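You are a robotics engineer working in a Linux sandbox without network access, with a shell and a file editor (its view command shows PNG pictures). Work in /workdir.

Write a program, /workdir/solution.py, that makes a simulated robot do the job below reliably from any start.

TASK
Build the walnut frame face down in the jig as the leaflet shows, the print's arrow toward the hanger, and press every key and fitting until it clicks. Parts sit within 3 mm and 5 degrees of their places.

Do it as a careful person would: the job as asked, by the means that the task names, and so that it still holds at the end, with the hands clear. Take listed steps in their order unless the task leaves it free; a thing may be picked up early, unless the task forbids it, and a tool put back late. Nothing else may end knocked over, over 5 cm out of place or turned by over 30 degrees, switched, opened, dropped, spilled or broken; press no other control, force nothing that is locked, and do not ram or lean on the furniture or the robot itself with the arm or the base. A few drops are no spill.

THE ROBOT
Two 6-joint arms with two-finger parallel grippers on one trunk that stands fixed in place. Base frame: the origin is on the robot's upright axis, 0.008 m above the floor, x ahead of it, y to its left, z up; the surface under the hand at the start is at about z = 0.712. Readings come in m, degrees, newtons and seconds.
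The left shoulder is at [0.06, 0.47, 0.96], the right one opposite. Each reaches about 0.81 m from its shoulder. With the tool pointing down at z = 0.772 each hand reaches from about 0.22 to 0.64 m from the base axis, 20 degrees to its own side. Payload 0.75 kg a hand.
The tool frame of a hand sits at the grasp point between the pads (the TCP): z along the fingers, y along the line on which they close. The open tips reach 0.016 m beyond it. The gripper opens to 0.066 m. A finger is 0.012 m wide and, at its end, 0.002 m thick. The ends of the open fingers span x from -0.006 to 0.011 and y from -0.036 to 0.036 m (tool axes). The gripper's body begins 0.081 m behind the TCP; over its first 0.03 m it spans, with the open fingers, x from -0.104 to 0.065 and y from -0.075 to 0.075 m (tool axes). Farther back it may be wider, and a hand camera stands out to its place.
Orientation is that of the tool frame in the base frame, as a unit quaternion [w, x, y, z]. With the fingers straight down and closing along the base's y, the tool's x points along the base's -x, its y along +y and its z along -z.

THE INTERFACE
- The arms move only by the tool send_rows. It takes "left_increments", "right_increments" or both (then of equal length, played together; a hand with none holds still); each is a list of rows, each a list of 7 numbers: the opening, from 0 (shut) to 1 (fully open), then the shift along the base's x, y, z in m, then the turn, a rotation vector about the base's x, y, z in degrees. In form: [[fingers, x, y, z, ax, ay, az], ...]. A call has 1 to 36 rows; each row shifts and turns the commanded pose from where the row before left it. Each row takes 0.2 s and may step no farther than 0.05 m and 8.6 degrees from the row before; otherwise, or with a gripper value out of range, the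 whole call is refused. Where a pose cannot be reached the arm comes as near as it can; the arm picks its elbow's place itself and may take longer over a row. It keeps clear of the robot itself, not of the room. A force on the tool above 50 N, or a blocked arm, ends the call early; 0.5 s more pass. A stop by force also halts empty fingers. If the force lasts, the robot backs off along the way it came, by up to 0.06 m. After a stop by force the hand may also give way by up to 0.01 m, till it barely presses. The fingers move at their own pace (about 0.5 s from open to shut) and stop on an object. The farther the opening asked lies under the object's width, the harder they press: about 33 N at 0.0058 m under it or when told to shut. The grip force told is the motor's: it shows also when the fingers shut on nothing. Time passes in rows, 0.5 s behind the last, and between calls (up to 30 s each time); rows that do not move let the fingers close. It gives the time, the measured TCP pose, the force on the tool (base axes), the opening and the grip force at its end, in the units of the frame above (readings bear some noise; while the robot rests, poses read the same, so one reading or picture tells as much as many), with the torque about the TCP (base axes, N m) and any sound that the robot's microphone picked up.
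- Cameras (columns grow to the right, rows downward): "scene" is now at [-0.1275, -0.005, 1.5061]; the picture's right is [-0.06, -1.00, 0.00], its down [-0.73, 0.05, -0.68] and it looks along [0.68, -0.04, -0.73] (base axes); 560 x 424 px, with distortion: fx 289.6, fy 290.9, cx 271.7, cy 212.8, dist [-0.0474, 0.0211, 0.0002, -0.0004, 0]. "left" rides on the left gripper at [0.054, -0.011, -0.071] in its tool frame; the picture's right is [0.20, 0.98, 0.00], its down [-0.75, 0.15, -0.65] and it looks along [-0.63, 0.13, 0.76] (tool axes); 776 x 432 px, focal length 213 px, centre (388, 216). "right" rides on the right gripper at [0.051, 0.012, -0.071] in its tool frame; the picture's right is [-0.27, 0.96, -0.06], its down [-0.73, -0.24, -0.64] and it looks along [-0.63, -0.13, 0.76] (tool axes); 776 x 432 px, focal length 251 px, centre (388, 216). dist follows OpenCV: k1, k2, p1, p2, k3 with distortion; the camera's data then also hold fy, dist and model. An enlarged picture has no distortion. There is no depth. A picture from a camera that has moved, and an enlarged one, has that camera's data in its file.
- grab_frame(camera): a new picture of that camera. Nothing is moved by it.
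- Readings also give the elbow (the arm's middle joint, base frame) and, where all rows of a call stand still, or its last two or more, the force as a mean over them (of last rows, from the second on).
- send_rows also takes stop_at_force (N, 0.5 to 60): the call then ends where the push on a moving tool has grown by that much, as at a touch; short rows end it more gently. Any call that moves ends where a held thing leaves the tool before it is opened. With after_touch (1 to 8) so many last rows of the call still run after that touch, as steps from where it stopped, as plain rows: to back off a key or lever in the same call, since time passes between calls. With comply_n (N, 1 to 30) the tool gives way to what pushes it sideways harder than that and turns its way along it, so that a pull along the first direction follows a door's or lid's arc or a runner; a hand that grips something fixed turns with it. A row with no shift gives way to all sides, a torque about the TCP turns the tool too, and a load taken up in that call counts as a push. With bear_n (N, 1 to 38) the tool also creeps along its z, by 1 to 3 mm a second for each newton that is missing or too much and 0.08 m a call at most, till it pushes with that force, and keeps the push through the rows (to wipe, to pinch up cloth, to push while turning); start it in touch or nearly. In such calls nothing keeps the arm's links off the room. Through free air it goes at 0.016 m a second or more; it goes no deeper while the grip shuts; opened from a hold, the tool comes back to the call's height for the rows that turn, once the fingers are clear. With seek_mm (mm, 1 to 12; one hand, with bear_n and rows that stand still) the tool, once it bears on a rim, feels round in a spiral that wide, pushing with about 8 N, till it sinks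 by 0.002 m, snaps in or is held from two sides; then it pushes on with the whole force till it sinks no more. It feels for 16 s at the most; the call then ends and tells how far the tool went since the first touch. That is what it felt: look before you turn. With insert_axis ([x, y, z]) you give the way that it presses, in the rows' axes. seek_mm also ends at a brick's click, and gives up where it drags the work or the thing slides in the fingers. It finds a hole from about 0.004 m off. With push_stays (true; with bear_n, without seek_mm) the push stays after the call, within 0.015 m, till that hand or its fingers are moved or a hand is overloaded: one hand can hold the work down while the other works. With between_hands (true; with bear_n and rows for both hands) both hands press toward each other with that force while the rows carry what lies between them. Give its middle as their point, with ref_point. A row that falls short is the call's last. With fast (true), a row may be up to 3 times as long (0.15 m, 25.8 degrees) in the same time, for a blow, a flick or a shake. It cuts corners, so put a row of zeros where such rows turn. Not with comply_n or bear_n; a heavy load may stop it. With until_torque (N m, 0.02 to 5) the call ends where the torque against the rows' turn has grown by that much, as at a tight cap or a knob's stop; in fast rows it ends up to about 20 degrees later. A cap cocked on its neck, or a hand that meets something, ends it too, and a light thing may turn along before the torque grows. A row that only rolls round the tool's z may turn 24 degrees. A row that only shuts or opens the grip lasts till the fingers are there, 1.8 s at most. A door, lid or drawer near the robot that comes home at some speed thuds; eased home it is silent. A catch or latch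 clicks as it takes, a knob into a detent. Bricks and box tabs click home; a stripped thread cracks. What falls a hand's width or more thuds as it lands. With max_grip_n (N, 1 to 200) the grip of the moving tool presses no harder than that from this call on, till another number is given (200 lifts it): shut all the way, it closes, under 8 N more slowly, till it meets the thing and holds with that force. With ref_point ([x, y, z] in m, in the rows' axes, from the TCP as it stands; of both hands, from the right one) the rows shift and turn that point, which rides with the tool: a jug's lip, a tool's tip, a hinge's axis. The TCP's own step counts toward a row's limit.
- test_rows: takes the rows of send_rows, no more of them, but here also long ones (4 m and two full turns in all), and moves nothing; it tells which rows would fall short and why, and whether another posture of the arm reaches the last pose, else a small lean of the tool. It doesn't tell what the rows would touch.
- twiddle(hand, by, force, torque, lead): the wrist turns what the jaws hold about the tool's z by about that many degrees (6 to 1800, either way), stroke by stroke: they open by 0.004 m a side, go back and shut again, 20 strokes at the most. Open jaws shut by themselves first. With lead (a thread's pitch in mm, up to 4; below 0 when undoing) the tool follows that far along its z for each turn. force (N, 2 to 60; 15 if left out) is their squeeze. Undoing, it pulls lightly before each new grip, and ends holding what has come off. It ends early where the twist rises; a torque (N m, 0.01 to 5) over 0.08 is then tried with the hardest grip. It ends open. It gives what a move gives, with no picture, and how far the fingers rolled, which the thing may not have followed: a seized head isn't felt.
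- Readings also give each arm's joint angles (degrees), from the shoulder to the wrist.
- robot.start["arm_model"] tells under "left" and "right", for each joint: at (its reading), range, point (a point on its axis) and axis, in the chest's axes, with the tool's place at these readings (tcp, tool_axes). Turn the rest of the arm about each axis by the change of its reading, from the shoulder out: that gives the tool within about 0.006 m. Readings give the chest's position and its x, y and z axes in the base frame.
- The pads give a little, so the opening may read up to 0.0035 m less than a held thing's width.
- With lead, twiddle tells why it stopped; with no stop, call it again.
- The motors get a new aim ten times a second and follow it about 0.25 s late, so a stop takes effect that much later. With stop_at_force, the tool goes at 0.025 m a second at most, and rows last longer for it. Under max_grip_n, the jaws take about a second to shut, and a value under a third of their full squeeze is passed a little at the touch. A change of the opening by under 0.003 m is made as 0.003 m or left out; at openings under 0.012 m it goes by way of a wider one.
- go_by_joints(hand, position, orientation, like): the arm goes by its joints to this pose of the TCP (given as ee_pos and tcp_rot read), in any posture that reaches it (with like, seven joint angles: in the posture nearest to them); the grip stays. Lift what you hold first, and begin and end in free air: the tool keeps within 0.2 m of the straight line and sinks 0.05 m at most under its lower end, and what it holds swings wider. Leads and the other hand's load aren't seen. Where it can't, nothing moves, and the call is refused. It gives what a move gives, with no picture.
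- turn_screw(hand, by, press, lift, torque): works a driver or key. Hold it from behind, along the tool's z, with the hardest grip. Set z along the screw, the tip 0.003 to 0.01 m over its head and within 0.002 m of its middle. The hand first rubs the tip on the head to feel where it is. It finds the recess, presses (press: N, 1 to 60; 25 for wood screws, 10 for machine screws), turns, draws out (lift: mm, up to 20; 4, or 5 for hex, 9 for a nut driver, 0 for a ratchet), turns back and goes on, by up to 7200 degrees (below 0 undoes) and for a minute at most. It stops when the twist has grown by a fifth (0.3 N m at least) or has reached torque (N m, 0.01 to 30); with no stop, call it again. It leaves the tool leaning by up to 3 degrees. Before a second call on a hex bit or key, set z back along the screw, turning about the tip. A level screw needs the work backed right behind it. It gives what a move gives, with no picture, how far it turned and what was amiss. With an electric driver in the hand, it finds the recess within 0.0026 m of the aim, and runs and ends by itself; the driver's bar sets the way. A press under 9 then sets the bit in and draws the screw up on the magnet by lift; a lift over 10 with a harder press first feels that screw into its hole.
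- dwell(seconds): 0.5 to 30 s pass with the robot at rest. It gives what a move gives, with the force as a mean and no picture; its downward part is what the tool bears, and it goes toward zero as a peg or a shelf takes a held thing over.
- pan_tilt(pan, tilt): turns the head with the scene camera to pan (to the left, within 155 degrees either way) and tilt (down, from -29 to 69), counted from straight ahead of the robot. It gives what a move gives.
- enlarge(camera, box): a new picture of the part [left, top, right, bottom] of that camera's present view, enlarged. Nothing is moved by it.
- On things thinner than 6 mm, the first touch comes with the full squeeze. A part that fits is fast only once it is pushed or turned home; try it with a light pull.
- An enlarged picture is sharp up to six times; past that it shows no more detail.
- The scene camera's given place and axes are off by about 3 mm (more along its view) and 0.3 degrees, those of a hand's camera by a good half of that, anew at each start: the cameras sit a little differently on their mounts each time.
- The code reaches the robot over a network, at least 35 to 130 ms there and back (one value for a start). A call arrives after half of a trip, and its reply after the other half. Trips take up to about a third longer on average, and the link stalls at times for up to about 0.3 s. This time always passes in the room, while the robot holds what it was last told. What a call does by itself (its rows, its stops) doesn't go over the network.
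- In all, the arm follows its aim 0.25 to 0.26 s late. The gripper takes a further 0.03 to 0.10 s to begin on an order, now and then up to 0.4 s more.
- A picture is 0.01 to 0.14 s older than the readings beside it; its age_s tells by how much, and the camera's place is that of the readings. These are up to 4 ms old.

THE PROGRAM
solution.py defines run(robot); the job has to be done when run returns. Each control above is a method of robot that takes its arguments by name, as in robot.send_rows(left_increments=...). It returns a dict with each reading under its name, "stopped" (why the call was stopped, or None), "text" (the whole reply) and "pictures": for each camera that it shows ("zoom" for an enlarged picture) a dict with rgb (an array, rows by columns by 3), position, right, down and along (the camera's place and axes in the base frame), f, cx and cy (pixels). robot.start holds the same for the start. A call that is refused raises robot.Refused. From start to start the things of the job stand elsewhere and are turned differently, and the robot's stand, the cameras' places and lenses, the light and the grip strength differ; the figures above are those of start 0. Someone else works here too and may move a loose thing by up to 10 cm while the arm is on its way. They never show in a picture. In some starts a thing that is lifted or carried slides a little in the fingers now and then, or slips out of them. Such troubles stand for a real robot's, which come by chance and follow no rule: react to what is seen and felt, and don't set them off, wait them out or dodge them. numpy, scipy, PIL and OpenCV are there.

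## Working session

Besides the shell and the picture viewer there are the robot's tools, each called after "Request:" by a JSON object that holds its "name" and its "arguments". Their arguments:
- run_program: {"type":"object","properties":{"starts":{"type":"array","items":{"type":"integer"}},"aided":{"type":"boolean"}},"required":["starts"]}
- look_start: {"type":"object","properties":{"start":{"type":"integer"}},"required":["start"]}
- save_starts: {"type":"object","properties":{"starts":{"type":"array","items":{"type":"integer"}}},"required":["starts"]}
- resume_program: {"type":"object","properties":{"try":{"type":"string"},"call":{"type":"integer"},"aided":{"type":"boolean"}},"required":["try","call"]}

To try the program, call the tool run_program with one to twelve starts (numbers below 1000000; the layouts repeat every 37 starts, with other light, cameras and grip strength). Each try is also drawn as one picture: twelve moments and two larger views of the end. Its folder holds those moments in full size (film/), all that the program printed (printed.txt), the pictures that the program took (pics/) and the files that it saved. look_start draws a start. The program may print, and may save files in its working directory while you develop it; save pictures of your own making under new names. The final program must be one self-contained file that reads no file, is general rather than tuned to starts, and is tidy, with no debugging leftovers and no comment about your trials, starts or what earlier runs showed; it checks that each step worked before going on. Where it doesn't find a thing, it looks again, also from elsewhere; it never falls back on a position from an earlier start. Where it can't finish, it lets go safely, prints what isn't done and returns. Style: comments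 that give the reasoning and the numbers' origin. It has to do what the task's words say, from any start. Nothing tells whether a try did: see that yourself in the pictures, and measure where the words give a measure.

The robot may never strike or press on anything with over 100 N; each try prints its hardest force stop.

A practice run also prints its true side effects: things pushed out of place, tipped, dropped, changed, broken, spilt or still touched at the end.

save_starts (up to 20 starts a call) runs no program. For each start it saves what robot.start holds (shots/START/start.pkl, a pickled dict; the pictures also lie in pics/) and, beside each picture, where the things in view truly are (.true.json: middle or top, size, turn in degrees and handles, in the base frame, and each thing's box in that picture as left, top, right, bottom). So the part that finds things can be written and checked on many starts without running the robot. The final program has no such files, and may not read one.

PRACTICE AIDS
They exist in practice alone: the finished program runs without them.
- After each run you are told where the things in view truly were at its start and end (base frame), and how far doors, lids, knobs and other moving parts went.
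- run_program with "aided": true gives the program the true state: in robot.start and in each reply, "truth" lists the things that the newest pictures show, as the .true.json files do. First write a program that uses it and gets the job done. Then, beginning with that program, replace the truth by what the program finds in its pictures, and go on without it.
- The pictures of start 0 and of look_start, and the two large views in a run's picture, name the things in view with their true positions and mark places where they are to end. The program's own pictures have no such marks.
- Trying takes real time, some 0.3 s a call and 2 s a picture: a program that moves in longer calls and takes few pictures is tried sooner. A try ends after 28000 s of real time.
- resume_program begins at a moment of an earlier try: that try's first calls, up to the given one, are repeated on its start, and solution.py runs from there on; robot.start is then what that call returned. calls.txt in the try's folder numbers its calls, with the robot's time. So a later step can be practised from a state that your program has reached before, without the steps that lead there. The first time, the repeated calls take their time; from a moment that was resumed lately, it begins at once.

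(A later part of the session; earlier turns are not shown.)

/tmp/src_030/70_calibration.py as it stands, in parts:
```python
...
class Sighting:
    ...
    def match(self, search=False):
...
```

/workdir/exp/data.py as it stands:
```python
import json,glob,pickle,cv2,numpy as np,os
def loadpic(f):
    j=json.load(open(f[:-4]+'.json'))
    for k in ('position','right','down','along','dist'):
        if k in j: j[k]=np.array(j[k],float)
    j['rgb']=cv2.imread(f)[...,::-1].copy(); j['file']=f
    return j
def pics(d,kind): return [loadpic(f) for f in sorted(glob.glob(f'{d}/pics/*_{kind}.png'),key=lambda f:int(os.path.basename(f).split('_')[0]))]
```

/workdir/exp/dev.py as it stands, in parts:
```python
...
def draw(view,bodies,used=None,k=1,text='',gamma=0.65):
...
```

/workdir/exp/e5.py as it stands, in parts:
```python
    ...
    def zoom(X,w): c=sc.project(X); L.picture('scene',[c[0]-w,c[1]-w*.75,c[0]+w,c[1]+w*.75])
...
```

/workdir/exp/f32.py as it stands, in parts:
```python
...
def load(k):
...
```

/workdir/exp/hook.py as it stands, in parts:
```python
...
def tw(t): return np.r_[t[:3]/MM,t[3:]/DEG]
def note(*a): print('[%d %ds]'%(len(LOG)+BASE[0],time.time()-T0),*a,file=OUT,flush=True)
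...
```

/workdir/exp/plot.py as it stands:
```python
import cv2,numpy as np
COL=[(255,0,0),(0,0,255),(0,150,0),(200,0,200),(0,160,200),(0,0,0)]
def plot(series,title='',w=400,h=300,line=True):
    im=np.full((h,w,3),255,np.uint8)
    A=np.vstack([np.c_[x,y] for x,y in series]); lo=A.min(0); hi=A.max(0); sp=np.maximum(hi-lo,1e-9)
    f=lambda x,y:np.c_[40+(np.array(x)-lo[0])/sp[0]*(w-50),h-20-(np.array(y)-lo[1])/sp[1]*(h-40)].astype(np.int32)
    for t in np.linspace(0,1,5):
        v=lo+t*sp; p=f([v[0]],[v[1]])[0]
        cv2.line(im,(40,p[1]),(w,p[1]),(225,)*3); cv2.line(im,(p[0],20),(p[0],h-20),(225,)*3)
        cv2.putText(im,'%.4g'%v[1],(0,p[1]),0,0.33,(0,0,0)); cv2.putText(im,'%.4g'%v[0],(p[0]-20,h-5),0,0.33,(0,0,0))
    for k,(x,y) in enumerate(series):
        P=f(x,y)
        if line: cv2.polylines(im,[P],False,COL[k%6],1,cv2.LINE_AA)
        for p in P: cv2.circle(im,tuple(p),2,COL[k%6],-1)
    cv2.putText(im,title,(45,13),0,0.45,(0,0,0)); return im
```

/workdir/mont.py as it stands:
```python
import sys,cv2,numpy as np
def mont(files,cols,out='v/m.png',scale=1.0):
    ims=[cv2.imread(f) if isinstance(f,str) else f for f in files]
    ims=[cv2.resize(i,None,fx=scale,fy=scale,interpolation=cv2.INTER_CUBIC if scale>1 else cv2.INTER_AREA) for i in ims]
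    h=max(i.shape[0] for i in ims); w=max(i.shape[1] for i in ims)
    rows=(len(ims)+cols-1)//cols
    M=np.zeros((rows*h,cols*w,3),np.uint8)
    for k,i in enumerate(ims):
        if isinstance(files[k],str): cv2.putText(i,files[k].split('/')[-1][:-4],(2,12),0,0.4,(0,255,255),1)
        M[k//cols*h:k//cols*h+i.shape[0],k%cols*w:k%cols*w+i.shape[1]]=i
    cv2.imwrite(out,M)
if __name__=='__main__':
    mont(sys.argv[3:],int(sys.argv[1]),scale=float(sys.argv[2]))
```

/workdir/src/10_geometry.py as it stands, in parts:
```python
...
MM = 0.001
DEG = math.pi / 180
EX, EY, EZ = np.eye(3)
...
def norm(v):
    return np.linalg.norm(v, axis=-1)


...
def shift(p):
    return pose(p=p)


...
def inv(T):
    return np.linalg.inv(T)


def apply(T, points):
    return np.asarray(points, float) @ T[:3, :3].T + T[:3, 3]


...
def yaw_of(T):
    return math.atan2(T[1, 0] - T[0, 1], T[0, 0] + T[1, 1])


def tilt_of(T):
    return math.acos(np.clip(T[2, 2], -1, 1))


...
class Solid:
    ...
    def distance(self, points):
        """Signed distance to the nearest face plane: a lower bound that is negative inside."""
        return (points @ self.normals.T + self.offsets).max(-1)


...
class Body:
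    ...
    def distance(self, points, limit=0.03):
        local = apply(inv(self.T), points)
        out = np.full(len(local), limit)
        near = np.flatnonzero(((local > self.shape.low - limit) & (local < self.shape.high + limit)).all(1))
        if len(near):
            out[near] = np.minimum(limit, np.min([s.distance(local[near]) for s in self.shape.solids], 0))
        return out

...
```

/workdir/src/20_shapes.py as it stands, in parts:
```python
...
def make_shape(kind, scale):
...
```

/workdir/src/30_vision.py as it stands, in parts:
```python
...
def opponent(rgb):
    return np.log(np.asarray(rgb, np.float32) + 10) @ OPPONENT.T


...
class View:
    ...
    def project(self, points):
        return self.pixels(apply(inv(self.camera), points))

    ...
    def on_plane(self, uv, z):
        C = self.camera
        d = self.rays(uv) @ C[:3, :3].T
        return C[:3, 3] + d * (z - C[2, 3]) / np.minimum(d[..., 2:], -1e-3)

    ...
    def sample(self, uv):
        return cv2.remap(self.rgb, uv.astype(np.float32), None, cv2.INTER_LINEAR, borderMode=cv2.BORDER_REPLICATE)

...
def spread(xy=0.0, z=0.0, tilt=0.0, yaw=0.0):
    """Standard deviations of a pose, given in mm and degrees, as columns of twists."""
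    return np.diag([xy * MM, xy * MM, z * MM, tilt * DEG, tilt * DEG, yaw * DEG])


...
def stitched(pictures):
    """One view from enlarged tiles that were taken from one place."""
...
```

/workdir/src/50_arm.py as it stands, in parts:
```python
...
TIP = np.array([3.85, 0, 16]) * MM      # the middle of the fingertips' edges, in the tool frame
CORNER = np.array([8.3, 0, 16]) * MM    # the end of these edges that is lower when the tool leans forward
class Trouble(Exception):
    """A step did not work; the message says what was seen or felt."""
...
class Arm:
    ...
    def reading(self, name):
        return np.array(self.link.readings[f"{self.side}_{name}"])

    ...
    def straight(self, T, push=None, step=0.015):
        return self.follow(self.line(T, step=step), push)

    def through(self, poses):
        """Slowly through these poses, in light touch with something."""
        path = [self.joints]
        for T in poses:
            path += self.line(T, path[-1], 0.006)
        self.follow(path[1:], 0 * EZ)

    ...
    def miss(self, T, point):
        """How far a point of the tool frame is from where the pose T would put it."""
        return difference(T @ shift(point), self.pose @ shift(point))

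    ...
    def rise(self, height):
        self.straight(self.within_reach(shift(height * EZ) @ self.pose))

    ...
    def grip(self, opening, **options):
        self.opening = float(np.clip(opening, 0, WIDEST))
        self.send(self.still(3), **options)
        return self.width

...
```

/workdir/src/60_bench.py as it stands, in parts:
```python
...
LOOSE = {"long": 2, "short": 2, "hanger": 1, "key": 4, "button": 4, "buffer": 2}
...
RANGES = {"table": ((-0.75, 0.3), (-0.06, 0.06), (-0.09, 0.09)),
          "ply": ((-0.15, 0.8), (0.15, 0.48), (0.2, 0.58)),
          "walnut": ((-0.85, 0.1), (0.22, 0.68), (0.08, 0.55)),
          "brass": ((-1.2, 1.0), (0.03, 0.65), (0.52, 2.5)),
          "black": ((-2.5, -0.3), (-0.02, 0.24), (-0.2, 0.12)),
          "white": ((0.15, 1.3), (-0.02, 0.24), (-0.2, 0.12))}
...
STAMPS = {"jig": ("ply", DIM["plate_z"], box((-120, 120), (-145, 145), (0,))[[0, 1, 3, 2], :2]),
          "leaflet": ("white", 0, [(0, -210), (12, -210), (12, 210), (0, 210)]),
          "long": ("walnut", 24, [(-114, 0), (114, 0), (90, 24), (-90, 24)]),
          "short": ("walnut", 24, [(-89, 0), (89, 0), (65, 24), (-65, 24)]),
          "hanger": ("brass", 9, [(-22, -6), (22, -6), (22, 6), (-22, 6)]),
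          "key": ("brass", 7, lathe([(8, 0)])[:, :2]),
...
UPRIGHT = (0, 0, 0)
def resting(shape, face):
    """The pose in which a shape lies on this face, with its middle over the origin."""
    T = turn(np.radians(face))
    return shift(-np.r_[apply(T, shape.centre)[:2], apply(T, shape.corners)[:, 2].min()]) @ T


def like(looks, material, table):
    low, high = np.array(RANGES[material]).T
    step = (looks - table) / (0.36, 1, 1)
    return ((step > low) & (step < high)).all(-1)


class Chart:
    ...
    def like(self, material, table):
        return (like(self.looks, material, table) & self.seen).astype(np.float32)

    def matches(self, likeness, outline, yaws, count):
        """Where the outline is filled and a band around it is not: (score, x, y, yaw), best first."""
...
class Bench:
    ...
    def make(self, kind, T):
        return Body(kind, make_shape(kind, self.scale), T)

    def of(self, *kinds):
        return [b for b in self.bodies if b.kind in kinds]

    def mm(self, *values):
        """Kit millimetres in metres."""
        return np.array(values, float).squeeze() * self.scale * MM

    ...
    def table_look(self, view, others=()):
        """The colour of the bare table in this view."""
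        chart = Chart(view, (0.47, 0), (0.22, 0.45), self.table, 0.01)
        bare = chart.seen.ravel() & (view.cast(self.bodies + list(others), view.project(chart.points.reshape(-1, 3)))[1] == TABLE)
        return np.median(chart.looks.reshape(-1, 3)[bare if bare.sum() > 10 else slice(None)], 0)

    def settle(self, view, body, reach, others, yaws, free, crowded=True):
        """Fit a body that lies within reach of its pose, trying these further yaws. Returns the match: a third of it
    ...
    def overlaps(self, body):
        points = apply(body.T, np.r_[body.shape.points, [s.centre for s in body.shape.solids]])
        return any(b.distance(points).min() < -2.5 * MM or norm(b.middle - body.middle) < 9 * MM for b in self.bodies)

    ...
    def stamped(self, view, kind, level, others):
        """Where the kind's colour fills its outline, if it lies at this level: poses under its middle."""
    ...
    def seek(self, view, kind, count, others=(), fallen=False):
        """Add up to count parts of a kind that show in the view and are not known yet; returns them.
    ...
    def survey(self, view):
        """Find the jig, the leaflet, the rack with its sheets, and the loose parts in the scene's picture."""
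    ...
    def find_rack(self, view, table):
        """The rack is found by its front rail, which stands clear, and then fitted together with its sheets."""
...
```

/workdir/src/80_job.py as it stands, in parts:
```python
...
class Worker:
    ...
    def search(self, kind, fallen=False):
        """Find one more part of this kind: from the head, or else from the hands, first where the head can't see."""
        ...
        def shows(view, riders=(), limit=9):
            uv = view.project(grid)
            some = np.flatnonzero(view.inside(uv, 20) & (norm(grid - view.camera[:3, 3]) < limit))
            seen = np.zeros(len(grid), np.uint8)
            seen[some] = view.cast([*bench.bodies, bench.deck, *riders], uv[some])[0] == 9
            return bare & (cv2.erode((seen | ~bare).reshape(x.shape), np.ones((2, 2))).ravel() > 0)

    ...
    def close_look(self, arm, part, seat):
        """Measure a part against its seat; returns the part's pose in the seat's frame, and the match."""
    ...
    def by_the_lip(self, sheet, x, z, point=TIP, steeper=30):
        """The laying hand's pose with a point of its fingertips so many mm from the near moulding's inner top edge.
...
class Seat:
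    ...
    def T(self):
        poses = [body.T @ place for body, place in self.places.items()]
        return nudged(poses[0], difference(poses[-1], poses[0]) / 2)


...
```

```bash
cd /workdir && ./rep <<'EOF'
@@@ 60
          "walnut": ((-0.85, 0.1), (0.22, 0.68), (0.08, 0.55)),
===
          "ply in any light": ((-1.2, 0.8), (0.15, 0.48), (0.2, 0.58)),
          "walnut": ((-0.85, 0.1), (0.22, 0.68), (0.08, 0.55)),
@@@ 60
        likeness = chart.like("ply", table) * (self.jig.distance(chart.points.reshape(-1, 3)) > 0.015).reshape(chart.seen.shape)
        tries = []
        for _, x, y, yaw in chart.matches(likeness, self.mm((-8, -75), (8, -75), (8, 75), (-8, 75)), [yaw_of(self.jig.T)], 6):
===
        apart, tries = (self.jig.distance(chart.points.reshape(-1, 3)) > 0.015).reshape(chart.seen.shape), []
        rail = self.mm((-8, -75), (8, -75), (8, 75), (-8, 75))
        for _, x, y, yaw in chart.matches(chart.like("ply in any light", table) * apart, rail, [yaw_of(self.jig.T)], 16):
@@@ 60
            tries.append((np.mean([share for share, _ in match.values()]), group))
===
            tries.append((np.mean([share for share, _ in match.values()]), group))
            if tries[-1][0] > 0.97:
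                break
EOF
cat > exp/g2.py <<'EOF'
from dev import *
import glob,re
from multiprocessing import Pool
seen={}
for d in sorted(glob.glob('/workdir/runs/0[23]*_start*')):
    k=int(d.split('start')[1])
    if int(d.split('/')[-1][:3])<26: continue
    try: L=pickle.load(open(d+'/log.pkl','rb'))
    except Exception: continue
    if L and L[0]['name']=='pan_tilt': seen[k]=d
def overview(d): return stitched([loadpic(f) for f in sorted(glob.glob(d+'/pics/*zoom.png'),key=lambda f:int(os.path.basename(f).split('_')[0]))[:8]])
def one(k):
    v=overview(seen[k]); B=Bench(); out=[]
    _fit=fit
    def f2(views,bodies,used,*a,**kk):
        r=_fit(views,bodies,used,*a,**kk)
        if used[0].kind=='rack': out.append((round(float(np.mean([s for s,c in r.values()])),2),int(norm(apply(inv(B.jig.T),used[0].T[:3,3])[:2]-(0.058,-0.3))/MM)))
        return r
    G=Bench.find_rack.__globals__; G['fit']=f2; G['LOOSE']={}
    try: B.survey(v)
    except Trouble as e: out.append(str(e))
    G['fit']=_fit
    return k,out
if __name__=='__main__':
    print(len(seen))
    for k,o in Pool(2).map(one,sorted(seen)):
        good=[(i,s) for i,(s,d) in enumerate(o) if d<15]; bad=[s for s,d in o if d>=15]
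        print(k,good[:2],max(bad,default=0),end=' | ')
EOF
cd exp && time python3 g2.py
```

```text
71
0 [(0, 0.85), (1, 0.85)] 0.07 | 1 [(0, 0.83), (1, 0.83)] 0.19 | 2 [(0, 0.88), (1, 0.88)] 0.08 | 3 [(0, 0.87), (1, 0.87)] 0.12 | 4 [(0, 0.85), (1, 0.85)] 0.08 | 5 [(1, 0.89), (2, 0.89)] 0.08 | 7 [(0, 0.82), (1, 0.81)] 0.09 | 8 [(0, 0.86), (1, 0.86)] 0.5 | 12 [(0, 0.85), (1, 0.85)] 0.12 | 13 [(0, 0.89), (1, 0.89)] 0.08 | 14 [(0, 0.87), (1, 0.87)] 0.11 | 15 [(0, 0.89), (1, 0.89)] 0.09 | 16 [(0, 0.88), (1, 0.88)] 0.09 | 17 [(0, 0.89), (1, 0.89)] 0.16 | 18 [(0, 0.89), (1, 0.89)] 0.57 | 19 [(6, 0.81), (7, 0.81)] 0.14 | 20 [(0, 0.88), (1, 0.88)] 0.55 | 21 [(3, 0.86), (4, 0.86)] 0.09 | 22 [(0, 0.89), (1, 0.89)] 0.53 | 23 [(0, 0.88), (1, 0.89)] 0.59 | 24 [(0, 0.87), (1, 0.87)] 0.09 | 25 [(0, 0.88), (1, 0.88)] 0.05 | 26 [(0, 0.89), (1, 0.89)] 0.55 | 37 [(0, 0.84), (1, 0.84)] 0.08 | 38 [(0, 0.84), (1, 0.84)] 0.49 | 39 [(0, 0.88), (1, 0.88)] 0.08 | 40 [(0, 0.87), (1, 0.87)] 0.52 | 43 [(0, 0.85), (1, 0.85)] 0.43 | 44 [(0, 0.82), (1, 0.82)] 0.09 | 45 [(0, 0.83), (1, 0.83)] 0.48 | 46 [(5, 0.87), (6, 0.87)] 0.13 | 47 [(0, 0.85), (1, 0.85)] 0.05 | 48 [(0, 0.86), (1, 0.86)] 0.1 | 49 [(0, 0.83), (1, 0.83)] 0.12 | 51 [(0, 0.88), (1, 0.88)] 0.1 | 52 [(0, 0.91), (1, 0.9)] 0.12 | 53 [(0, 0.9), (1, 0.9)] 0.56 | 54 [(0, 0.89), (6, 0.89)] 0.1 | 55 [(0, 0.88), (1, 0.88)] 0.57 | 56 [(7, 0.82), (8, 0.82)] 0.12 | 57 [(0, 0.86), (1, 0.86)] 0.53 | 58 [(1, 0.83), (2, 0.83)] 0.09 | 59 [(0, 0.87), (1, 0.87)] 0.52 | 60 [(0, 0.88), (1, 0.88)] 0.56 | 61 [(0, 0.87), (1, 0.87)] 0.08 | 62 [(0, 0.88), (1, 0.88)] 0.05 | 63 [(0, 0.91), (1, 0.91)] 0.05 | 74 [(0, 0.85), (1, 0.85)] 0.49 | 75 [(0, 0.83), (1, 0.83)] 0.1 | 76 [(0, 0.88), (1, 0.88)] 0.09 | 80 [(0, 0.86), (1, 0.86)] 0.52 | 82 [(0, 0.85), (1, 0.85)] 0.49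 | 83 [(4, 0.85), (5, 0.85)] 0.12 | 87 [(0, 0.91), (1, 0.91)] 0.09 | 89 [(0, 0.88), (1, 0.88)] 0.12 | 93 [(0, 0.85), (1, 0.84)] 0.48 | 94 [(0, 0.84), (1, 0.84)] 0.51 | 95 [(3, 0.85), (4, 0.85)] 0.08 | 96 [(0, 0.87), (1, 0.87)] 0.52 | 97 [(0, 0.89), (1, 0.89)] 0.57 | 98 [(0, 0.88), (1, 0.88)] 0.23 | 99 [(0, 0.85), (1, 0.85)] 0.55 | 111 [(0, 0.87), (1, 0.87)] 0.15 | 117 [(0, 0.85), (1, 0.85)] 0.51 | 120 [(0, 0.86), (1, 0.86)] 0.47 | 129 [(0, 0.9), (2, 0.9)] 0.57 | 130 [(7, 0.82), (10, 0.82)] 0.12 | 131 [(0, 0.87), (5, 0.87)] 0.07 | 132 [(0, 0.86), (1, 0.86)] 0.09 | 133 [(0, 0.89), (1, 0.89)] 0.53 | 135 [(0, 0.88), (1, 0.88)] 0.53 | 
real	2m0.338s
user	3m48.794s
sys	0m1.608s
```

```bash
cd /workdir && ./rep <<'EOF'
@@@ 60
            if tries[-1][0] > 0.97:
                break
        match, group = max(tries, key=lambda t: t[0], default=(0, None))
        if match < 0.5:
            raise Trouble("the rack with its four sheets was not seen")
        self.rack = group[0]
        self.bodies += group
===
XXX
@@@ 60
            tries.append((np.mean([share for share, _ in match.values()]), group))
XXX
===
            if np.mean([share for share, _ in match.values()]) > 0.68:      # one slot out of step, up to 0.6 still match
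                self.bodies += group
                return
        raise Trouble("the rack with its four sheets was not seen")
@@@ 60
        apart, tries = (self.jig.distance(chart.points.reshape(-1, 3)) > 0.015).reshape(chart.seen.shape), []
===
        apart = (self.jig.distance(chart.points.reshape(-1, 3)) > 0.015).reshape(chart.seen.shape)
EOF
cat > exp/g3.py <<'EOF'
from g2 import *
def one(k):
    v=overview(seen[k]); B=Bench(); out={}
    try: B.survey(v)
    except Trouble as e: return k,{},str(e)
    table=B.table_look(v)
    for b in B.of('jig','leaflet',*LOOSE):
        if b.kind=='jig': pts=apply(b.T,np.c_[np.linspace(-80,80,20),np.linspace(-60,60,20),np.zeros(20)]*MM)
        elif b.kind=='leaflet': pts=apply(b.T,np.c_[np.full(20,3),np.linspace(-200,200,20),np.full(20,4)]*MM)
        else: pts=apply(b.T,b.shape.centre+0.6*(b.shape.probes-b.shape.centre))
        l=(opponent(v.sample(v.project(pts)[None]))[0]-table)/(0.36,1,1)
        out.setdefault(b.kind,[]).append((np.median(l,0),like(l*(0.36,1,1)+table,STAMPS[b.kind][0],table).mean()))
    return k,out,' '.join('%s-%d'%(kk,c-len(B.of(kk))) for kk,c in LOOSE.items() if len(B.of(kk))!=c)
if __name__=='__main__':
    R=Pool(2).map(one,sorted(seen)); pickle.dump(R,open('/tmp/g3.pkl','wb'))
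    print([(k,m) for k,o,m in R if m])
    for kind in ['jig','leaflet',*LOOSE]:
        A=np.array([m for k,o,_ in R for m,s in o.get(kind,[])]); S=sorted([(round(float(s),2),k) for k,o,_ in R for m,s in o.get(kind,[])])
        print(kind,RANGES[STAMPS[kind][0]],'\n   ',[np.quantile(A[:,j],[0,.02,.5,.98,1]).round(2).tolist() for j in range(3)],S[:5])
EOF
cd exp && time python3 g3.py
```

```text
[(0, 'button-1'), (1, 'key-1'), (3, 'button-1'), (5, 'button-1'), (8, 'buffer-1'), (12, 'key-1'), (17, 'button-1'), (18, 'key-1'), (20, 'key-1 button-2'), (21, 'button-1'), (22, 'key-1 button-1'), (23, 'button-1'), (37, 'button-1'), (38, 'key-1'), (40, 'button-1'), (45, 'buffer-1'), (49, 'key-1'), (54, 'button-1'), (55, 'key-1'), (57, 'key-1 button-2'), (58, 'button-1'), (59, 'key-1 button-1'), (60, 'button-1'), (74, 'button-1'), (75, 'key-1'), (82, 'buffer-1'), (94, 'key-1 button-2'), (95, 'button-1'), (96, 'key-1 button-1'), (97, 'button-1'), (111, 'button-1'), (129, 'key-1'), (131, 'key-1 button-2'), (132, 'button-1'), (133, 'short-1 key-1 button-1')]
jig ((-0.15, 0.8), (0.15, 0.48), (0.2, 0.58)) 
    [[0.07, 0.13, 0.32, 0.48, 0.5], [0.23, 0.24, 0.31, 0.38, 0.41], [0.23, 0.24, 0.34, 0.44, 0.48]] [(1.0, 0), (1.0, 1), (1.0, 2), (1.0, 3), (1.0, 4)]
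leaflet ((0.15, 1.3), (-0.02, 0.24), (-0.2, 0.12)) 
    [[0.2, 0.2, 0.46, 0.63, 0.65], [0.11, 0.11, 0.15, 0.21, 0.22], [-0.04, -0.03, 0.02, 0.07, 0.07]] [(0.65, 46), (0.7, 15), (0.7, 48), (0.7, 53), (0.7, 130)]
long ((-0.85, 0.1), (0.22, 0.68), (0.08, 0.55)) 
    [[-0.63, -0.59, -0.33, -0.14, -0.11], [0.31, 0.34, 0.42, 0.51, 0.56], [0.17, 0.18, 0.3, 0.42, 0.45]] [(0.69, 17), (0.69, 53), (0.7, 15), (0.7, 52), (0.71, 16)]
short ((-0.85, 0.1), (0.22, 0.68), (0.08, 0.55)) 
    [[-0.64, -0.56, -0.3, -0.11, -0.08], [0.32, 0.35, 0.43, 0.52, 0.56], [0.18, 0.2, 0.31, 0.43, 0.47]] [(0.67, 15), (0.69, 5), (0.71, 14), (0.71, 52), (0.72, 2)]
hanger ((-1.2, 1.0), (0.03, 0.65), (0.52, 2.5)) 
    [[-0.5, -0.48, -0.21, 0.19, 0.22], [0.24, 0.24, 0.33, 0.44, 0.46], [0.64, 0.65, 0.87, 1.14, 1.23]] [(0.65, 63), (0.78, 26), (0.82, 7), (0.86, 4), (0.86, 43)]
key ((-1.2, 1.0), (0.03, 0.65), (0.52, 2.5)) 
    [[-0.94, -0.83, -0.38, 0.28, 0.4], [0.24, 0.26, 0.35, 0.45, 0.5], [0.69, 0.78, 1.08, 1.5, 1.73]] [(0.91, 62), (0.92, 133), (0.93, 25), (0.93, 99), (0.95, 47)]
button ((-2.5, -0.3), (-0.02, 0.24), (-0.2, 0.12)) 
    [[-1.14, -1.01, -0.78, -0.46, -0.34], [0.08, 0.09, 0.13, 0.18, 0.2], [-0.11, -0.1, -0.04, 0.01, 0.02]] [(0.67, 23), (0.9, 117), (0.92, 25), (0.92, 25), (0.93, 37)]
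buffer ((0.15, 1.3), (-0.02, 0.24), (-0.2, 0.12)) 
    [[0.23, 0.3, 0.53, 0.73, 0.77], [0.1, 0.11, 0.14, 0.2, 0.21], [-0.05, -0.05, 0.01, 0.06, 0.06]] [(0.62, 97), (0.63, 60), (0.65, 46), (0.65, 83), (0.68, 58)]
real	7m30.605s
user	13m43.241s
sys	0m44.033s
```

```bash
cd /workdir && ./rep <<'EOF'
@@@ 60
          "black": ((-2.5, -0.3), (-0.02, 0.24), (-0.2, 0.12)),
          "white": ((0.15, 1.3), (-0.02, 0.24), (-0.2, 0.12))}
===
          "black": ((-2.5, -0.27), (-0.02, 0.26), (-0.2, 0.12)),
          "white": ((0.12, 1.3), (-0.02, 0.28), (-0.2, 0.14))}
EOF
cat > exp/g4.py <<'EOF'
from g2 import *
v=overview(seen[133]); B=Bench()
_s=Bench.settle
def s(self,view,body,*a,**k):
    m=_s(self,view,body,*a,**k)
    if body.kind in('long','short') and m>0.55: print(body.kind,round(m,2),(body.middle/MM).round(),round(yaw_of(body.T)/DEG),self.overlaps(body),self.shows(view,body,()))
    return m
Bench.settle=s
B.survey(v)
cv2.imwrite('/workdir/v/m.png',cv2.resize(draw(v,B.bodies),None,fx=0.7,fy=0.7,interpolation=cv2.INTER_AREA))
EOF
cd exp && python3 g4.py
```

```text
long 0.92 [424. 308. 735.] 0 False True
long 0.89 [587. 379. 735.] -153 False True
long 0.9 [587. 379. 735.] -153 False True
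long 0.61 [328. 362. 735.] 7 False True
long 0.61 [328. 362. 735.] 7 False True
long 0.66 [352. 365. 735.] 7 False True
long 0.66 [352. 365. 735.] 7 False True
long 0.69 [375. 368. 735.] 7 False True
long 0.61 [328. 362. 735.] 7 False True
long 0.69 [375. 368. 735.] 7 False True
short 0.95 [352. 365. 735.] 7 False True
```

View /workdir/v/m.png

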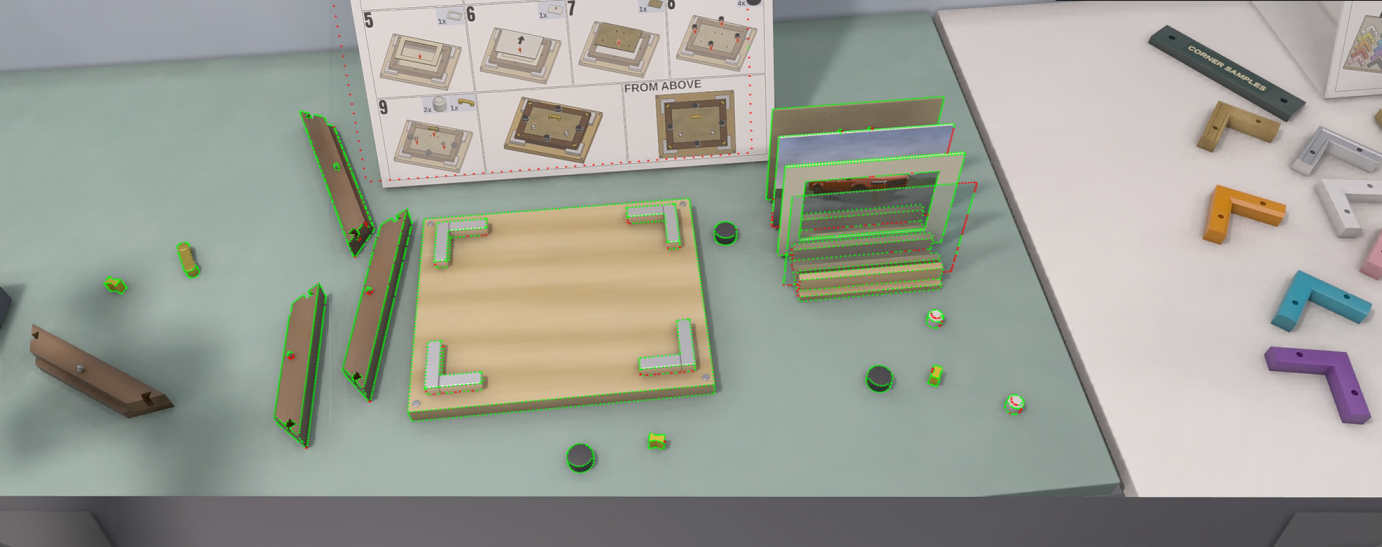

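```bash
cd /workdir && cat > exp/g4.py <<'EOF'
from g2 import *
v=overview(seen[133]); B=Bench(); B.survey(v); table=B.table_look(v)
for uv in ((60,352),(100,375),(130,395),(90,390),(35,330),(170,405)):
    uv=np.array([uv])/0.7; p=v.on_plane(uv,B.table+0.02)
    print(apply(inv(B.jig.T),p).round(3),((opponent(v.sample(uv[None]))[0]-table)/(0.36,1,1)))
B.bodies=[b for b in B.bodies if b.kind!='short']
for T in B.stamped(v,'short',B.table,()):
    b=B.make('short',T@resting(make_shape('short',B.scale),UPRIGHT)); m=B.settle(v,b,7*MM,(),(0,180),spread(4,.3,0,8),False); print((T[:3,3]/MM).round(),round(yaw_of(T)/DEG),round(m,2),(b.middle/MM).round(),round(yaw_of(b.T)/DEG))
EOF
cd exp && python3 g4.py; grep -n "found\|MOVED" ../runs/038_start133/out.txt | head -5
```

```text
[[-0.02  0.46  0.  ]] [[-0.55  0.45  0.46]]
[[-0.05  0.41  0.  ]] [[-0.79  0.42  0.38]]
[[-0.07  0.38  0.  ]] [[-0.75  0.42  0.38]]
[[-0.06  0.42  0.  ]] [[-1.25  0.38  0.34]]
[[0.01 0.49 0.  ]] [[-0.4   0.42  0.4 ]]
[[-0.09  0.34  0.  ]] [[-1.68  0.28  0.27]]
[350. 364. 720.] 8 0.95 [352. 365. 735.] 7
[338. 362. 720.] 8 0.59 [350. 373. 735.] 7
[361. 360. 720.] -172 0.95 [352. 365. 735.] 7
[348. 358. 720.] -172 0.95 [352. 365. 735.] 7
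[362. 365. 720.] 8 0.95 [352. 365. 735.] 7
[336. 357. 720.] -172 0.96 [352. 365. 735.] 7
[373. 361. 720.] -172 0.76 [361. 366. 735.] 7
1:[82 252s] found short [array([338.08, 547.23, 734.85])]
2:[96 269s] found key [array([ 683.65, -219.92,  726.61])]
3:[121 307s] found button [array([188.9 , 582.88, 725.68])]
25:[155 392s] found long [array([343.62, 296.17, 733.53])]
101:[269 614s] found key [array([269.63, -72.89, 724.38])]
```

```bash
cd /workdir && cat > exp/g5.py <<'EOF'
from g2 import *
def one(k):
    v=overview(seen[k]); out=[]
    G=Bench.find_rack.__globals__; G['LOOSE']={}
    B=Bench(); B.survey(v); base=list(B.bodies)
    for low in (-0.85,-1.1,-1.4):
        RANGES['walnut']=((low,0.1),)+RANGES['walnut'][1:]; B.bodies=list(base); t=time.time()
        out.append((len(B.seek(v,'long',2))+len(B.seek(v,'short',2)),round(time.time()-t,1)))
    return k,out
if __name__=='__main__':
    R=Pool(2).map(one,sorted(seen))
    print([(k,o) for k,o in R if min(n for n,t in o)<4]); print(np.mean([[t for n,t in o] for k,o in R],0))
EOF
cd exp && time timeout 570 python3 g5.py
```

```text
real	9m30.015s
user	0m3.351s
sys	0m0.146s
```

```bash
cd /workdir && pkill -f g5.py; cd exp && sed -i 's/for low in (-0.85,-1.1,-1.4)/for low in (-1.2,)/' g5.py && (OMP_NUM_THREADS=1 OPENBLAS_NUM_THREADS=1 nohup python3 g5.py > /tmp/g5.out 2>&1 &) ; cd /workdir; grep -h "PRESS" runs/036_*/out.txt runs/038_*/out.txt | head -5; cat > exp/g6.py <<'EOF'
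import re,glob,numpy as np
seqs=[]
for f in sorted(glob.glob('/workdir/runs/03[368]_*/out.txt')):
    cur=[];clk=False
    for l in open(f):
        if '>>' in l and 'snap' in l: clk=True
        m=re.search(r'PRESS (\d+) \[(.*?)\] \[(.*?)\]',l)
        if m:
            a=int(m[1]); F=float(m[3].split()[-1]); z=float(m[2].split()[2])
            if a==3: cur=[]; seqs.append((f.split('/')[-2],cur))
            cur.append((a,F,z,clk)); clk=False
print(len(seqs))
for a in (3,10,17,23,27,31,35):
    F=np.array([F for _,s in seqs for aa,F,z,c in s if aa==a and not c]); C=[1 for _,s in seqs for aa,F,z,c in s if aa==a and c]
    if len(F): print(a,'noclick',len(F),np.quantile(F,[0,.1,.5,.9,1]).round(1),'clicks',len(C))
for n,s in seqs:
    if len(s)>=5 or (len(s)>=4 and not any(c for *_,c in s)): print(n,[(a,F,'C'*c) for a,F,z,c in s])
EOF
python3 exp/g6.py
```

```text
[272 564s]   PRESS 3 [-0.04  0.91  0.22 -0.01 -0.11  0.17] [ 2.   0.8 10.6]
[273 566s]   PRESS 10 [-0.17  0.8   0.33 -0.05 -0.    0.18] [-4.5 -4.7 18.6]
[283 576s]   PRESS 3 [ 0.46 -0.36 -0.58 -0.04 -0.12  0.19] [-3.9 -2.2  4.3]
[284 578s]   PRESS 10 [ 0.44 -0.34 -0.19  0.06 -0.06 -0.15] [-3.4 -1.4 13.5]
[296 595s]   PRESS 3 [ 1.2  -0.13 -0.06 -0.14 -0.04 -0.03] [-0.4 -0.5  5.1]
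327
3 noclick 254 [-1.8  4.5  6.8 11.  14.7] clicks 73
10 noclick 174 [11.4 13.7 16.5 20.1 29.5] clicks 153
17 noclick 45 [18.4 19.4 22.6 28.1 39.5] clicks 57
23 noclick 23 [22.1 23.5 27.1 35.6 45.9] clicks 22
27 noclick 10 [26.  27.6 35.6 39.3 45.4] clicks 11
31 noclick 9 [29.6 33.4 39.  43.3 45.9] clicks 0
35 noclick 7 [32.8 35.7 42.9 46.4 47.6] clicks 1
033_start83 [(3, 7.7, ''), (10, 14.5, ''), (17, 21.0, ''), (23, 24.7, ''), (27, 29.3, 'C')]
033_start93 [(3, 5.1, ''), (10, 14.4, ''), (17, 18.4, ''), (23, 22.1, ''), (27, 30.2, 'C')]
033_start96 [(3, 5.3, ''), (10, 17.7, ''), (17, 24.6, ''), (23, 28.9, ''), (27, 37.9, 'C')]
033_start96 [(3, 7.1, ''), (10, 18.1, ''), (17, 25.5, ''), (23, 31.5, ''), (27, 34.8, ''), (31, 34.4, ''), (35, 42.7, 'C')]
033_start98 [(3, 5.6, ''), (10, 14.6, ''), (17, 19.0, ''), (23, 26.3, ''), (27, 32.2, 'C')]
036_start117 [(3, 5.9, ''), (10, 13.2, ''), (17, 18.8, ''), (23, 23.3, ''), (27, 28.1, 'C')]
036_start48 [(3, 9.3, ''), (10, 17.1, ''), (17, 20.7, ''), (23, 24.1, ''), (27, 32.5, 'C')]
036_start48 [(3, 2.9, ''), (10, 13.1, ''), (17, 24.8, ''), (23, 29.5, ''), (27, 36.7, 'C')]
036_start51 [(3, 12.4, ''), (10, 14.9, ''), (17, 23.4, ''), (23, 27.1, ''), (27, 26.0, 'C')]
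038_start130 [(3, 4.7, ''), (10, 11.9, ''), (17, 20.3, ''), (23, 25.4, ''), (27, 29.5, 'C')]
038_start133 [(3, 12.0, ''), (10, 29.5, ''), (17, 32.8, ''), (23, 41.4, '')]
038_start133 [(3, 8.5, ''), (10, 26.6, ''), (17, 39.5, ''), (23, 45.9, '')]
038_start133 [(3, 9.7, ''), (10, 23.5, ''), (17, 33.5, ''), (23, 35.9, ''), (27, 45.4, '')]
038_start133 [(3, 10.2, ''), (10, 15.5, ''), (17, 22.9, ''), (23, 25.4, ''), (27, 29.7, ''), (31, 45.9, '')]
038_start75 [(3, 9.0, ''), (10, 19.2, ''), (17, 29.6, ''), (23, 31.8, ''), (27, 34.2, ''), (31, 34.7, ''), (35, 40.4, '')]
038_start75 [(3, 4.6, ''), (10, 17.5, ''), (17, 27.9, ''), (23, 32.4, ''), (27, 36.5, ''), (31, 37.3, ''), (35, 42.9, '')]
038_start75 [(3, 8.7, ''), (10, 15.5, ''), (17, 20.9, ''), (23, 23.8, ''), (27, 27.8, ''), (31, 29.6, ''), (35, 32.8, '')]
038_start75 [(3, 13.7, ''), (10, 16.6, ''), (17, 20.5, ''), (23, 23.6, ''), (27, 26.0, ''), (31, 39.0, ''), (35, 37.7, '')]
038_start75 [(3, 5.4, ''), (10, 12.2, ''), (17, 19.2, ''), (23, 23.5, ''), (27, 26.1, 'C')]
038_start97 [(3, 5.3, ''), (10, 19.4, ''), (17, 21.7, ''), (23, 26.0, ''), (27, 39.0, 'C')]
038_start99 [(3, 8.4, ''), (10, 19.2, ''), (17, 22.6, ''), (23, 34.6, ''), (27, 38.6, ''), (31, 42.7, ''), (35, 44.9, '')]
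038_start99 [(3, 8.6, ''), (10, 19.9, ''), (17, 28.3, ''), (23, 31.6, ''), (27, 37.2, ''), (31, 40.0, ''), (35, 45.6, '')]
038_start99 [(3, 5.9, ''), (10, 13.7, ''), (17, 21.7, ''), (23, 33.6, ''), (27, 38.5, ''), (31, 40.3, ''), (35, 47.6, '')]
```

```bash
cd /workdir && grep -n -B6 -A2 "force" runs/038_start133/out.txt | cut -c1-200 | head -24; python3 - <<'EOF'
import pickle,numpy as np
L=pickle.load(open('/workdir/runs/038_start133/log.pkl','rb'))
i=[k for k,l in enumerate(L) if l['r'].get('stopped') and 'force' in l['r']['stopped']][0]
for l in L[i-3:i+1]:
    side=[k for k in l['kw'] if 'incr' in k][0]; R=np.array(l['kw'][side]); s=side.split('_')[0]
    print(l['n'],len(R),(R[:,1:4]*1e3).round(1).tolist(),l['r'][s+'_force'],l['r'][s+'_joint angles'],l['r'][s+'_ee_pos'])
print([x for x in L[i]['r']['text'].splitlines() if not x.startswith(('left','right','chest','head'))])
EOF
```

```text
217-[481 1035s]   AT [ 0.16 -0.18  0.74] 0.8556274240888234
218-[483 1036s]  lower 1 [-0.4 -0.5 -0.8 -0.1  0.1  0. ] [ 1.7 -0.7  2.4]
219-[484 1037s]   PRESS 3 [-0.21  0.04 -0.52  0.07  0.14  0.06] [-0.9  1.4 12. ]
220-[485 1039s]   PRESS 10 [-0.56  0.11 -0.3   0.16  0.36  0.09] [-3.6  4.8 29.5]
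221-[486 1041s]   PRESS 17 [-0.65  0.07 -0.25  0.5   0.58  0.22] [-4.6  2.2 32.8]
222-[487 1043s]   PRESS 23 [-1.03 -0.05 -0.35  0.42  0.74  0.46] [-3.8  2.8 41.4]
223:[488 1045s]   >> stopped in row 2 (left hand): the force on the tool passed its limit at 77 N (the readings are from after the stop); the commanded pose is now the measured one None
224:[488 1045s] TROUBLE the left arm was stopped: stopped in row 2 (left hand): the force on the tool passed its limit at 77 N (the readings are from after the stop); the commanded pose is now the mea
225-[502 1063s]  look l [-0.1  0.  -0.4  0.   0.1  0.1] jig 0.85/306 | key 0.89/55 [ 0.2 -0.4 -0. ] | short 0.92/108 [ 0.2 -0.1  0.1] | long 0.73/225 [0.6 0.1 0.1]
226-[502 1063s]   tries [0.89] 0.99 key
485 2 [[-1.0, 2.7, -5.9], [0.0, 0.0, 0.0]] [-3.6, 4.8, 29.5] [41.5, 20.9, 0.0, 122.7, 1.7, 22.9, 1.2] [0.3484, 0.2117, 0.783]
486 2 [[-3.6, 3.4, -5.8], [0.0, 0.0, 0.0]] [-4.6, 2.2, 32.8] [41.4, 20.8, 0.0, 123.1, 2.1, 22.2, 0.6] [0.3485, 0.2119, 0.783]
487 2 [[-3.4, 3.2, -4.7], [0.0, 0.0, 0.0]] [-3.8, 2.8, 41.4] [41.5, 20.8, 0.0, 123.2, 1.7, 22.0, 0.8] [0.3488, 0.212, 0.7831]
488 2 [[-2.0, 2.1, -3.0], [0.0, 0.0, 0.0]] [0.2, 0.0, 1.1] [41.4, 20.6, 0.0, 123.2, 1.4, 21.8, 0.8] [0.3498, 0.2119, 0.7847]
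['time_s: 831.5', 'stops so far: 1, the hardest at 77 N', 'stopped in row 2 (left hand): the force on the tool passed its limit at 77 N (the readings are from after the stop); the commanded pose is now the measured one']
```

```bash
cd /workdir && ./rep <<'EOF'
@@@ 80
        # A fit takes up to 32 N. The reading has the joints' friction in it too, and the robot stops at 50.
...
            raise Trouble(f"the {part.kind} did not click")
===
        force = 3
        arm.straight(T, -force * EZ)
        # A fit takes up to 32 N, and the reading has the joints' friction in it too. The robot stops at 50 N,
        # so the steps get smaller toward 40.
        while arm.reading("force")[2] < 40 and force < (10 if seat in self.link.clicked else 42):
            force += np.clip((44 - arm.reading("force")[2]) / 3, 2, 7)
            arm.straight(shift(-2 * MM * EZ) @ arm.pose, -force * EZ)
            note("  PRESS", round(force), tw(arm.miss(T, CORNER)), arm.reading("force"))
        arm.rise(0.02)
        arm.grip(0.03)
        there = self.close_look(arm, part, seat)[0]
        note("  HOME", there[:3, 3] / MM, tilt_of(there) / DEG)
        if seat not in self.link.clicked:
            raise Trouble(f"the {part.kind} did not click")
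@@@ 80
        self.part, self.presses = None, 0
===
        self.part = None
@@@ 80
        way = [self.by_the_lip(sheet, x, z) for x, z in ((outside - 22, start), (outside - 3, start), (outside - 3, 8))]
...
            raise Trouble("the fingertips did not rise over the near moulding")
===
        # A rising hand lags by up to 7 mm.
        for way in ([(outside - 22, start), (outside - 3, start), (outside - 3, 8)], [(outside - 5, 13)]):
            arm.through([self.by_the_lip(sheet, x, z) for x, z in way])
            if arm.miss(self.by_the_lip(sheet, outside - 3, 1), TIP)[2] < 0:
                break
        else:
            raise Trouble("the fingertips did not rise over the near moulding")
@@@ 80
    return max(ratios) > 3.5
===
    return max(ratios) > 2.4
EOF
grep -h "bore" runs/038_*/out.txt | awk '{print $4,$5}' | sort -k1,1 -k2,2n | awk '{a[$1]=a[$1]" "$2} END{for(k in a) print k, a[k]}' | cut -c1-1500; grep -h HOME runs/03[368]_*/out.txt | sed 's/.*HOME//; s/[][]//g' | awk '{print $3}' | sort -n | awk '{a[NR]=$1} END{print NR,a[1],a[int(NR*.05)],a[int(NR/2)],a[int(NR*.95)],a[NR-2],a[NR-1],a[NR]}'; cat /tmp/g5.out; cat src/75_grasps.py
```

```text
buffer  0.58 0.62 0.62 0.62 0.68 0.69 0.72 0.75 0.77 0.79 0.86 0.86 0.9 0.91 0.91 0.91 0.95 0.96
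button  0.9 0.9 0.92 0.95 0.95 0.96 0.98 0.99 0.99 1.0 1.02 1.04 1.07 1.08 1.08 1.08 1.11 1.11 1.16 1.16 1.16 1.17 1.17 1.17 1.18 1.18 1.18 1.18 1.19 1.22 1.22 1.23 1.23 1.24 1.25 1.26 1.27 1.27 1.28 1.29 1.32 1.32 1.33 1.37 1.38 1.4 1.43 1.46 1.47 1.55 1.71 2.44 3.32 3.73 3.89 4.41 5.56 7.79 9.44 10.08 10.73 12.23
326 -2.48 -1.42 0.53 1.6 2.61 3.14 3.29


# ---------------------------------------------------------------------------------------------
# Grasps. The jig lies at the edge of both arms' reach, so the tool has to lean there, and a part
# must be taken with the lean that it will be set down with. The fingers always close level.
# ---------------------------------------------------------------------------------------------

# For each kind: the turns (degrees) that leave it the same; the twist that closing fingers take out;
# the places along it (mm); and the ways to span it: heading, width, the fingertips' y and z, and a cost.
MOULDING = ((0,), 10, (0, 25, -25, 45, -45, 60, -60), [(h, *span) for h in (0, 180) for span in ((30, 15, 6.5, 0), (24, 12, 17, 2))])
HOLDS = {"long": MOULDING, "short": MOULDING,
         "key": ((0, 180), 34, (0,), ((0, 8.8, 0, 8.5, 0), (90, 13.6, 0, 8.5, 1.5))),
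         "hanger": ((0,), 20, (0,), [(h, 44 if h % 180 else 12, 0, 5, h % 180 / 60) for h in (0, 90, 180, 270)]),
         "button": (range(0, 360, 15), 0, (0,), ((0, 24, 0, 5, 0),)),
         "buffer": (range(0, 360, 15), 0, (0,), ((0, 15, 0, 5, 0),))}
LEANS = (-40, -34, -27, -19, -10, 0, 10, 19, 27, 34, 40, 46)      # below 0, the camera is on the upper side


BITE = 12       # how far (mm) the fingers reach over a sheet's edge; the mount's border is 21 wide


class Grasp:
    """The tool's pose T in a part's frame, from its axes R and the fingertips' place."""

    def __init__(self, R, tip, width, cost, label=""):
        self.T, self.width, self.cost, self.label = pose(R, tip - R @ TIP), width, cost, label

    @functools.lru_cache(maxsize=64)
    def askew(self, twist, sway):
        pinch = shift(apply(self.T, TIP))
        return pinch @ turn(EZ * twist * DEG) @ turn(cross(self.T[:3, 1], EZ) * sway * DEG) @ inv(pinch) @ self.T


def grasps_of(bench, kind):
    _, _, places, spans = HOLDS[kind]
    return [Grasp(tool_axes(heading, lean), bench.mm(along, y, z), bench.mm(width), cost + ((lean + 4) / 25) ** 2 + (along / 35) ** 2, (heading, lean, along, z))
            for (heading, width, y, z, cost), lean, along in itertools.product(spans, LEANS, places)]


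def turning_grasps(bench, part):
    """About the part's middle and from all sides: two of them that lean opposite ways turn it over."""
    return [Grasp(R, part.shape.centre + depth * MM * R[:, 2], bench.mm(width), 2 - depth, (heading, lean, depth))
            for (heading, width, *_), lean, depth in itertools.product(HOLDS[part.kind][3], range(-180, 180, 15), (1, -1.5))
            for R in [tool_axes(heading, lean)]]


def sheet_grasps(bench, edge):
    """By its faces, at the top (1) or bottom (-1) edge; off the middle, to stay clear of the moulding's stud."""
    grasps = []
    for flip, slant, along in itertools.product((1, -1), (0, 15, -15, 30, -30), (25, -25)):
        y, z = flip * EZ, rot(EZ * slant * DEG) @ (-edge * EX)
        tip = bench.mm(edge * (DIM["sheet_x"] - BITE), along, DIM["sheet_z"] / 2)
        grasps.append(Grasp(np.c_[cross(y, z), y, z], tip, bench.mm(DIM["sheet_z"]), (slant / 25) ** 2, (flip, slant, along)))
    return grasps


class Stance:
    """An arm's tool in a grasp of a part that is at place. The fingers may come at it askew by a twist and
    a sway (degrees), which they take out as they close."""

    def __init__(self, arm, grasp, part, place, cost, twist=0, sway=0):
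        self.arm, self.grasp, self.part, self.place, self.T = arm, grasp, part, place, place @ grasp.askew(twist, sway)
        self.span = grasp.width + 0.012 * (abs(twist) + abs(sway)) * DEG        # a finger is 0.012 m wide
        # A stretched arm is soft and steers badly; at 0.606 m from the shoulder, the wrist is at its end.
        stretch = math.dist(self.T[:3, 3] - 0.2 * self.T[:3, 2], arm.chain.points[1])
        cost, possible = cost + grasp.cost + 2 * bool(twist) + (twist / 14) ** 2 + 3 * bool(sway), stretch < 0.598
        if part.kind in LOOSE:      # the fingers must point downward, and neither may pass over the part
            cost += (self.T[2, 1] / (10 * DEG)) ** 2
            possible = possible and self.T[2, 2] < -0.5 and grasp.width * abs(sway) * DEG < 6 * MM
        self.cost = cost + (max(0, stretch - 0.52) / 0.037) ** 2 + arm.bench.snagged(self.T) if possible else math.inf

    def play(self):
        """How far each finger can stand off the part; 0 if the stance is not possible, with 4 mm of reach in hand."""
        arm, q = self.arm, self.arm.reach(self.T)
        if q is None or abs(q[5]) > 170 * DEG or arm.reach(shift(4 * MM * unit(self.T[:3, 3] - arm.shoulder)) @ self.T) is None:
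            return 0
        if arm.forearm_room(arm.chain.links(q)[1]) < 5 * MM or arm.deck_room(q) < 3 * MM:
            return 0
        if q[4] < 25 * DEG and abs(q[3]) > 80 * DEG:        # bent slightly upward, the wrist would flip over as the hand rises
            return 0
        for play, oversize, cramp in ((7 * MM, 5, 0), (3 * MM, 5, 1), (3 * MM, 0.5, 6)):
            self.cramp = cramp + 30 * (abs(q[5]) > 152 * DEG)       # the wrist should have some roll left for corrections
            hands = (hand_at(shift(h * EZ) @ self.T, self.span + 2 * play, oversize) for h in (0, 0.02))
            if all(arm.bench.room([hand], skip=[self.part]) > min(1.5, 1.5 * oversize) * MM for hand in hands):
                return play
        return 0


def stances(arms, grasps, part, places, skews=((0, 0),)):
    """For each arm and grasp, the stances within reach at these places (cost, pose), cheapest first."""
    places = [(cost, place @ turn(EZ * yaw * DEG)) for cost, place in places for yaw in HOLDS.get(part.kind, [(0,)])[0]]
    found = {}
    for arm, grasp in itertools.product(arms, grasps):
        options = (Stance(arm, grasp, part, place, cost, *skew) for cost, place in places for skew in skews)
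        found[arm, grasp] = sorted((s for s in options if s.cost < math.inf), key=lambda s: s.cost)
    return found


def best_pair(takes, leaves, limit=math.inf):
    """(cost, stance, stance) for taking and leaving with one arm and grasp; only (limit,) if none costs less."""
    best = (limit,)
    both = [(a, leaves[key]) for key, a in takes.items() if a and leaves.get(key)]
    for firsts, seconds in sorted(both, key=lambda pair: pair[0][0].cost + pair[1][0].cost):
        a = next((s for s in firsts if s.cost + seconds[0].cost < best[0] and s.play), None)
        b = a and next((s for s in seconds if s.cost + a.cost < best[0] and s.play), None)
        if b:
            best = min(best, (a.cost + b.cost + a.cramp + max(0, b.cramp - 1), a, b), key=lambda pair: pair[0])
    return best


def free_spots(bench, part, faces=(UPRIGHT,)):
    """Places (cost, pose) at which the part can rest for a while: on the empty jig, or on the table before it."""
    spots = [(x, y, -DIM["plate_z"]) for x in (-160, -190) for y in (0, 50, -50, 100, -100)]
    spots += [(x, y, -DIM["plate_z"]) for x in (-120, -60, -170) for y in (210, -210, 280, -280, 350, -350)]
    if part.kind in ("long", "short"):
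        spots = [(x, y, 0) for x in (-20, 0) for y in (0, 25, -25)] + spots
    yaws = (45, 135, 0, 90) if part.kind == "key" else range(0, 360, 360 if part.kind in ROUND else 30)
    turns = [turn(EZ * yaw * DEG) @ resting(part.shape, face) for face in faces for yaw in (yaws if face == UPRIGHT else range(45, 360, 90))]
    places = []
    for spot, T in itertools.product(spots, turns):
        T = bench.jig.T @ shift(bench.mm(*spot)) @ T
        there, lifted = part.at(T), part.at(shift(8 * MM * EZ) @ T)
        clear = lifted.gap(bench.jig) > 7 * MM and all(there.gap(b) > 0.012 for b in bench.bodies if b not in (part, bench.jig))
        if clear and bench.on_table(apply(T, part.shape.corners), 0.012).all():
            places.append((0.2 * len(places) / len(turns), T))      # they come in the order of preference
    return places


def flipped(shape):
    """The turn that stands a shape on its head; a key is the same either way up."""
    return shift(shape.centre) @ turn(EX * math.pi) @ shift(-shape.centre)


def as_held(arm, places):
    """The best stance, or None, in which the arm can bring its load to one of these places without a new grasp."""
    tool = inv(arm.held.T)
    options = stances([arm], [Grasp(tool[:3, :3], apply(tool, TIP), arm.width, 0)], arm.held, places)
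    return (*best_pair(options, options), None)[1]


def next_leg(arms, part, places):
    """How to take the part and where to carry it: to one of its places, or else to a spot from which another
    grasp or the other arm can. Returns the cost, the stances to take and to leave it, and whether it is then there."""
    bench, twist = arms[0].bench, HOLDS[part.kind][1]
    tipped, usual = tilt_of(part.T) > 45 * DEG, grasps_of(bench, part.kind)
    grasps = usual + turning_grasps(bench, part) * tipped
    skews = list(itertools.product({0, twist / 2, -twist / 2, twist, -twist}, (0, 10, -10, 20, -20)))
    takes = stances(arms, grasps, part, [(0, part.T)] + [(0, part.T @ flipped(part.shape))] * (tipped and part.kind == "key"), skews)
    leaves = stances(arms, usual, part, places)
    least = [best_pair(s, s)[0] / 2 for s in (takes, leaves)]
    best, stops = (*best_pair(takes, leaves), True), []
    for cost, spot in free_spots(bench, part, (UPRIGHT, *FACES[part.kind] * tipped)):
        detour = 4 + cost       # the cost of a second grasp
        if best[0] <= sum(least) + detour:
            return best
        stops.append(stances(arms, grasps, part, [(0, spot)]))
        first = best_pair(takes, stops[-1], best[0] - detour - least[1])
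        second = best_pair(stops[-1], leaves, best[0] - detour - first[0]) if first[1:] else ()
        if second[1:]:
            best = (first[0] + second[0] + detour, *first[1:], False)
    if best[0] == math.inf:     # then by way of two spots
        lasts = [stop for stop in stops if best_pair(stop, leaves)[1:]]
        for stop in stops:
            first = best_pair(takes, stop, best[0] - 20)
            if first[1:] and any(best_pair(stop, last)[1:] for last in lasts):
                best = (first[0] + 20, *first[1:], False)
    return best
```

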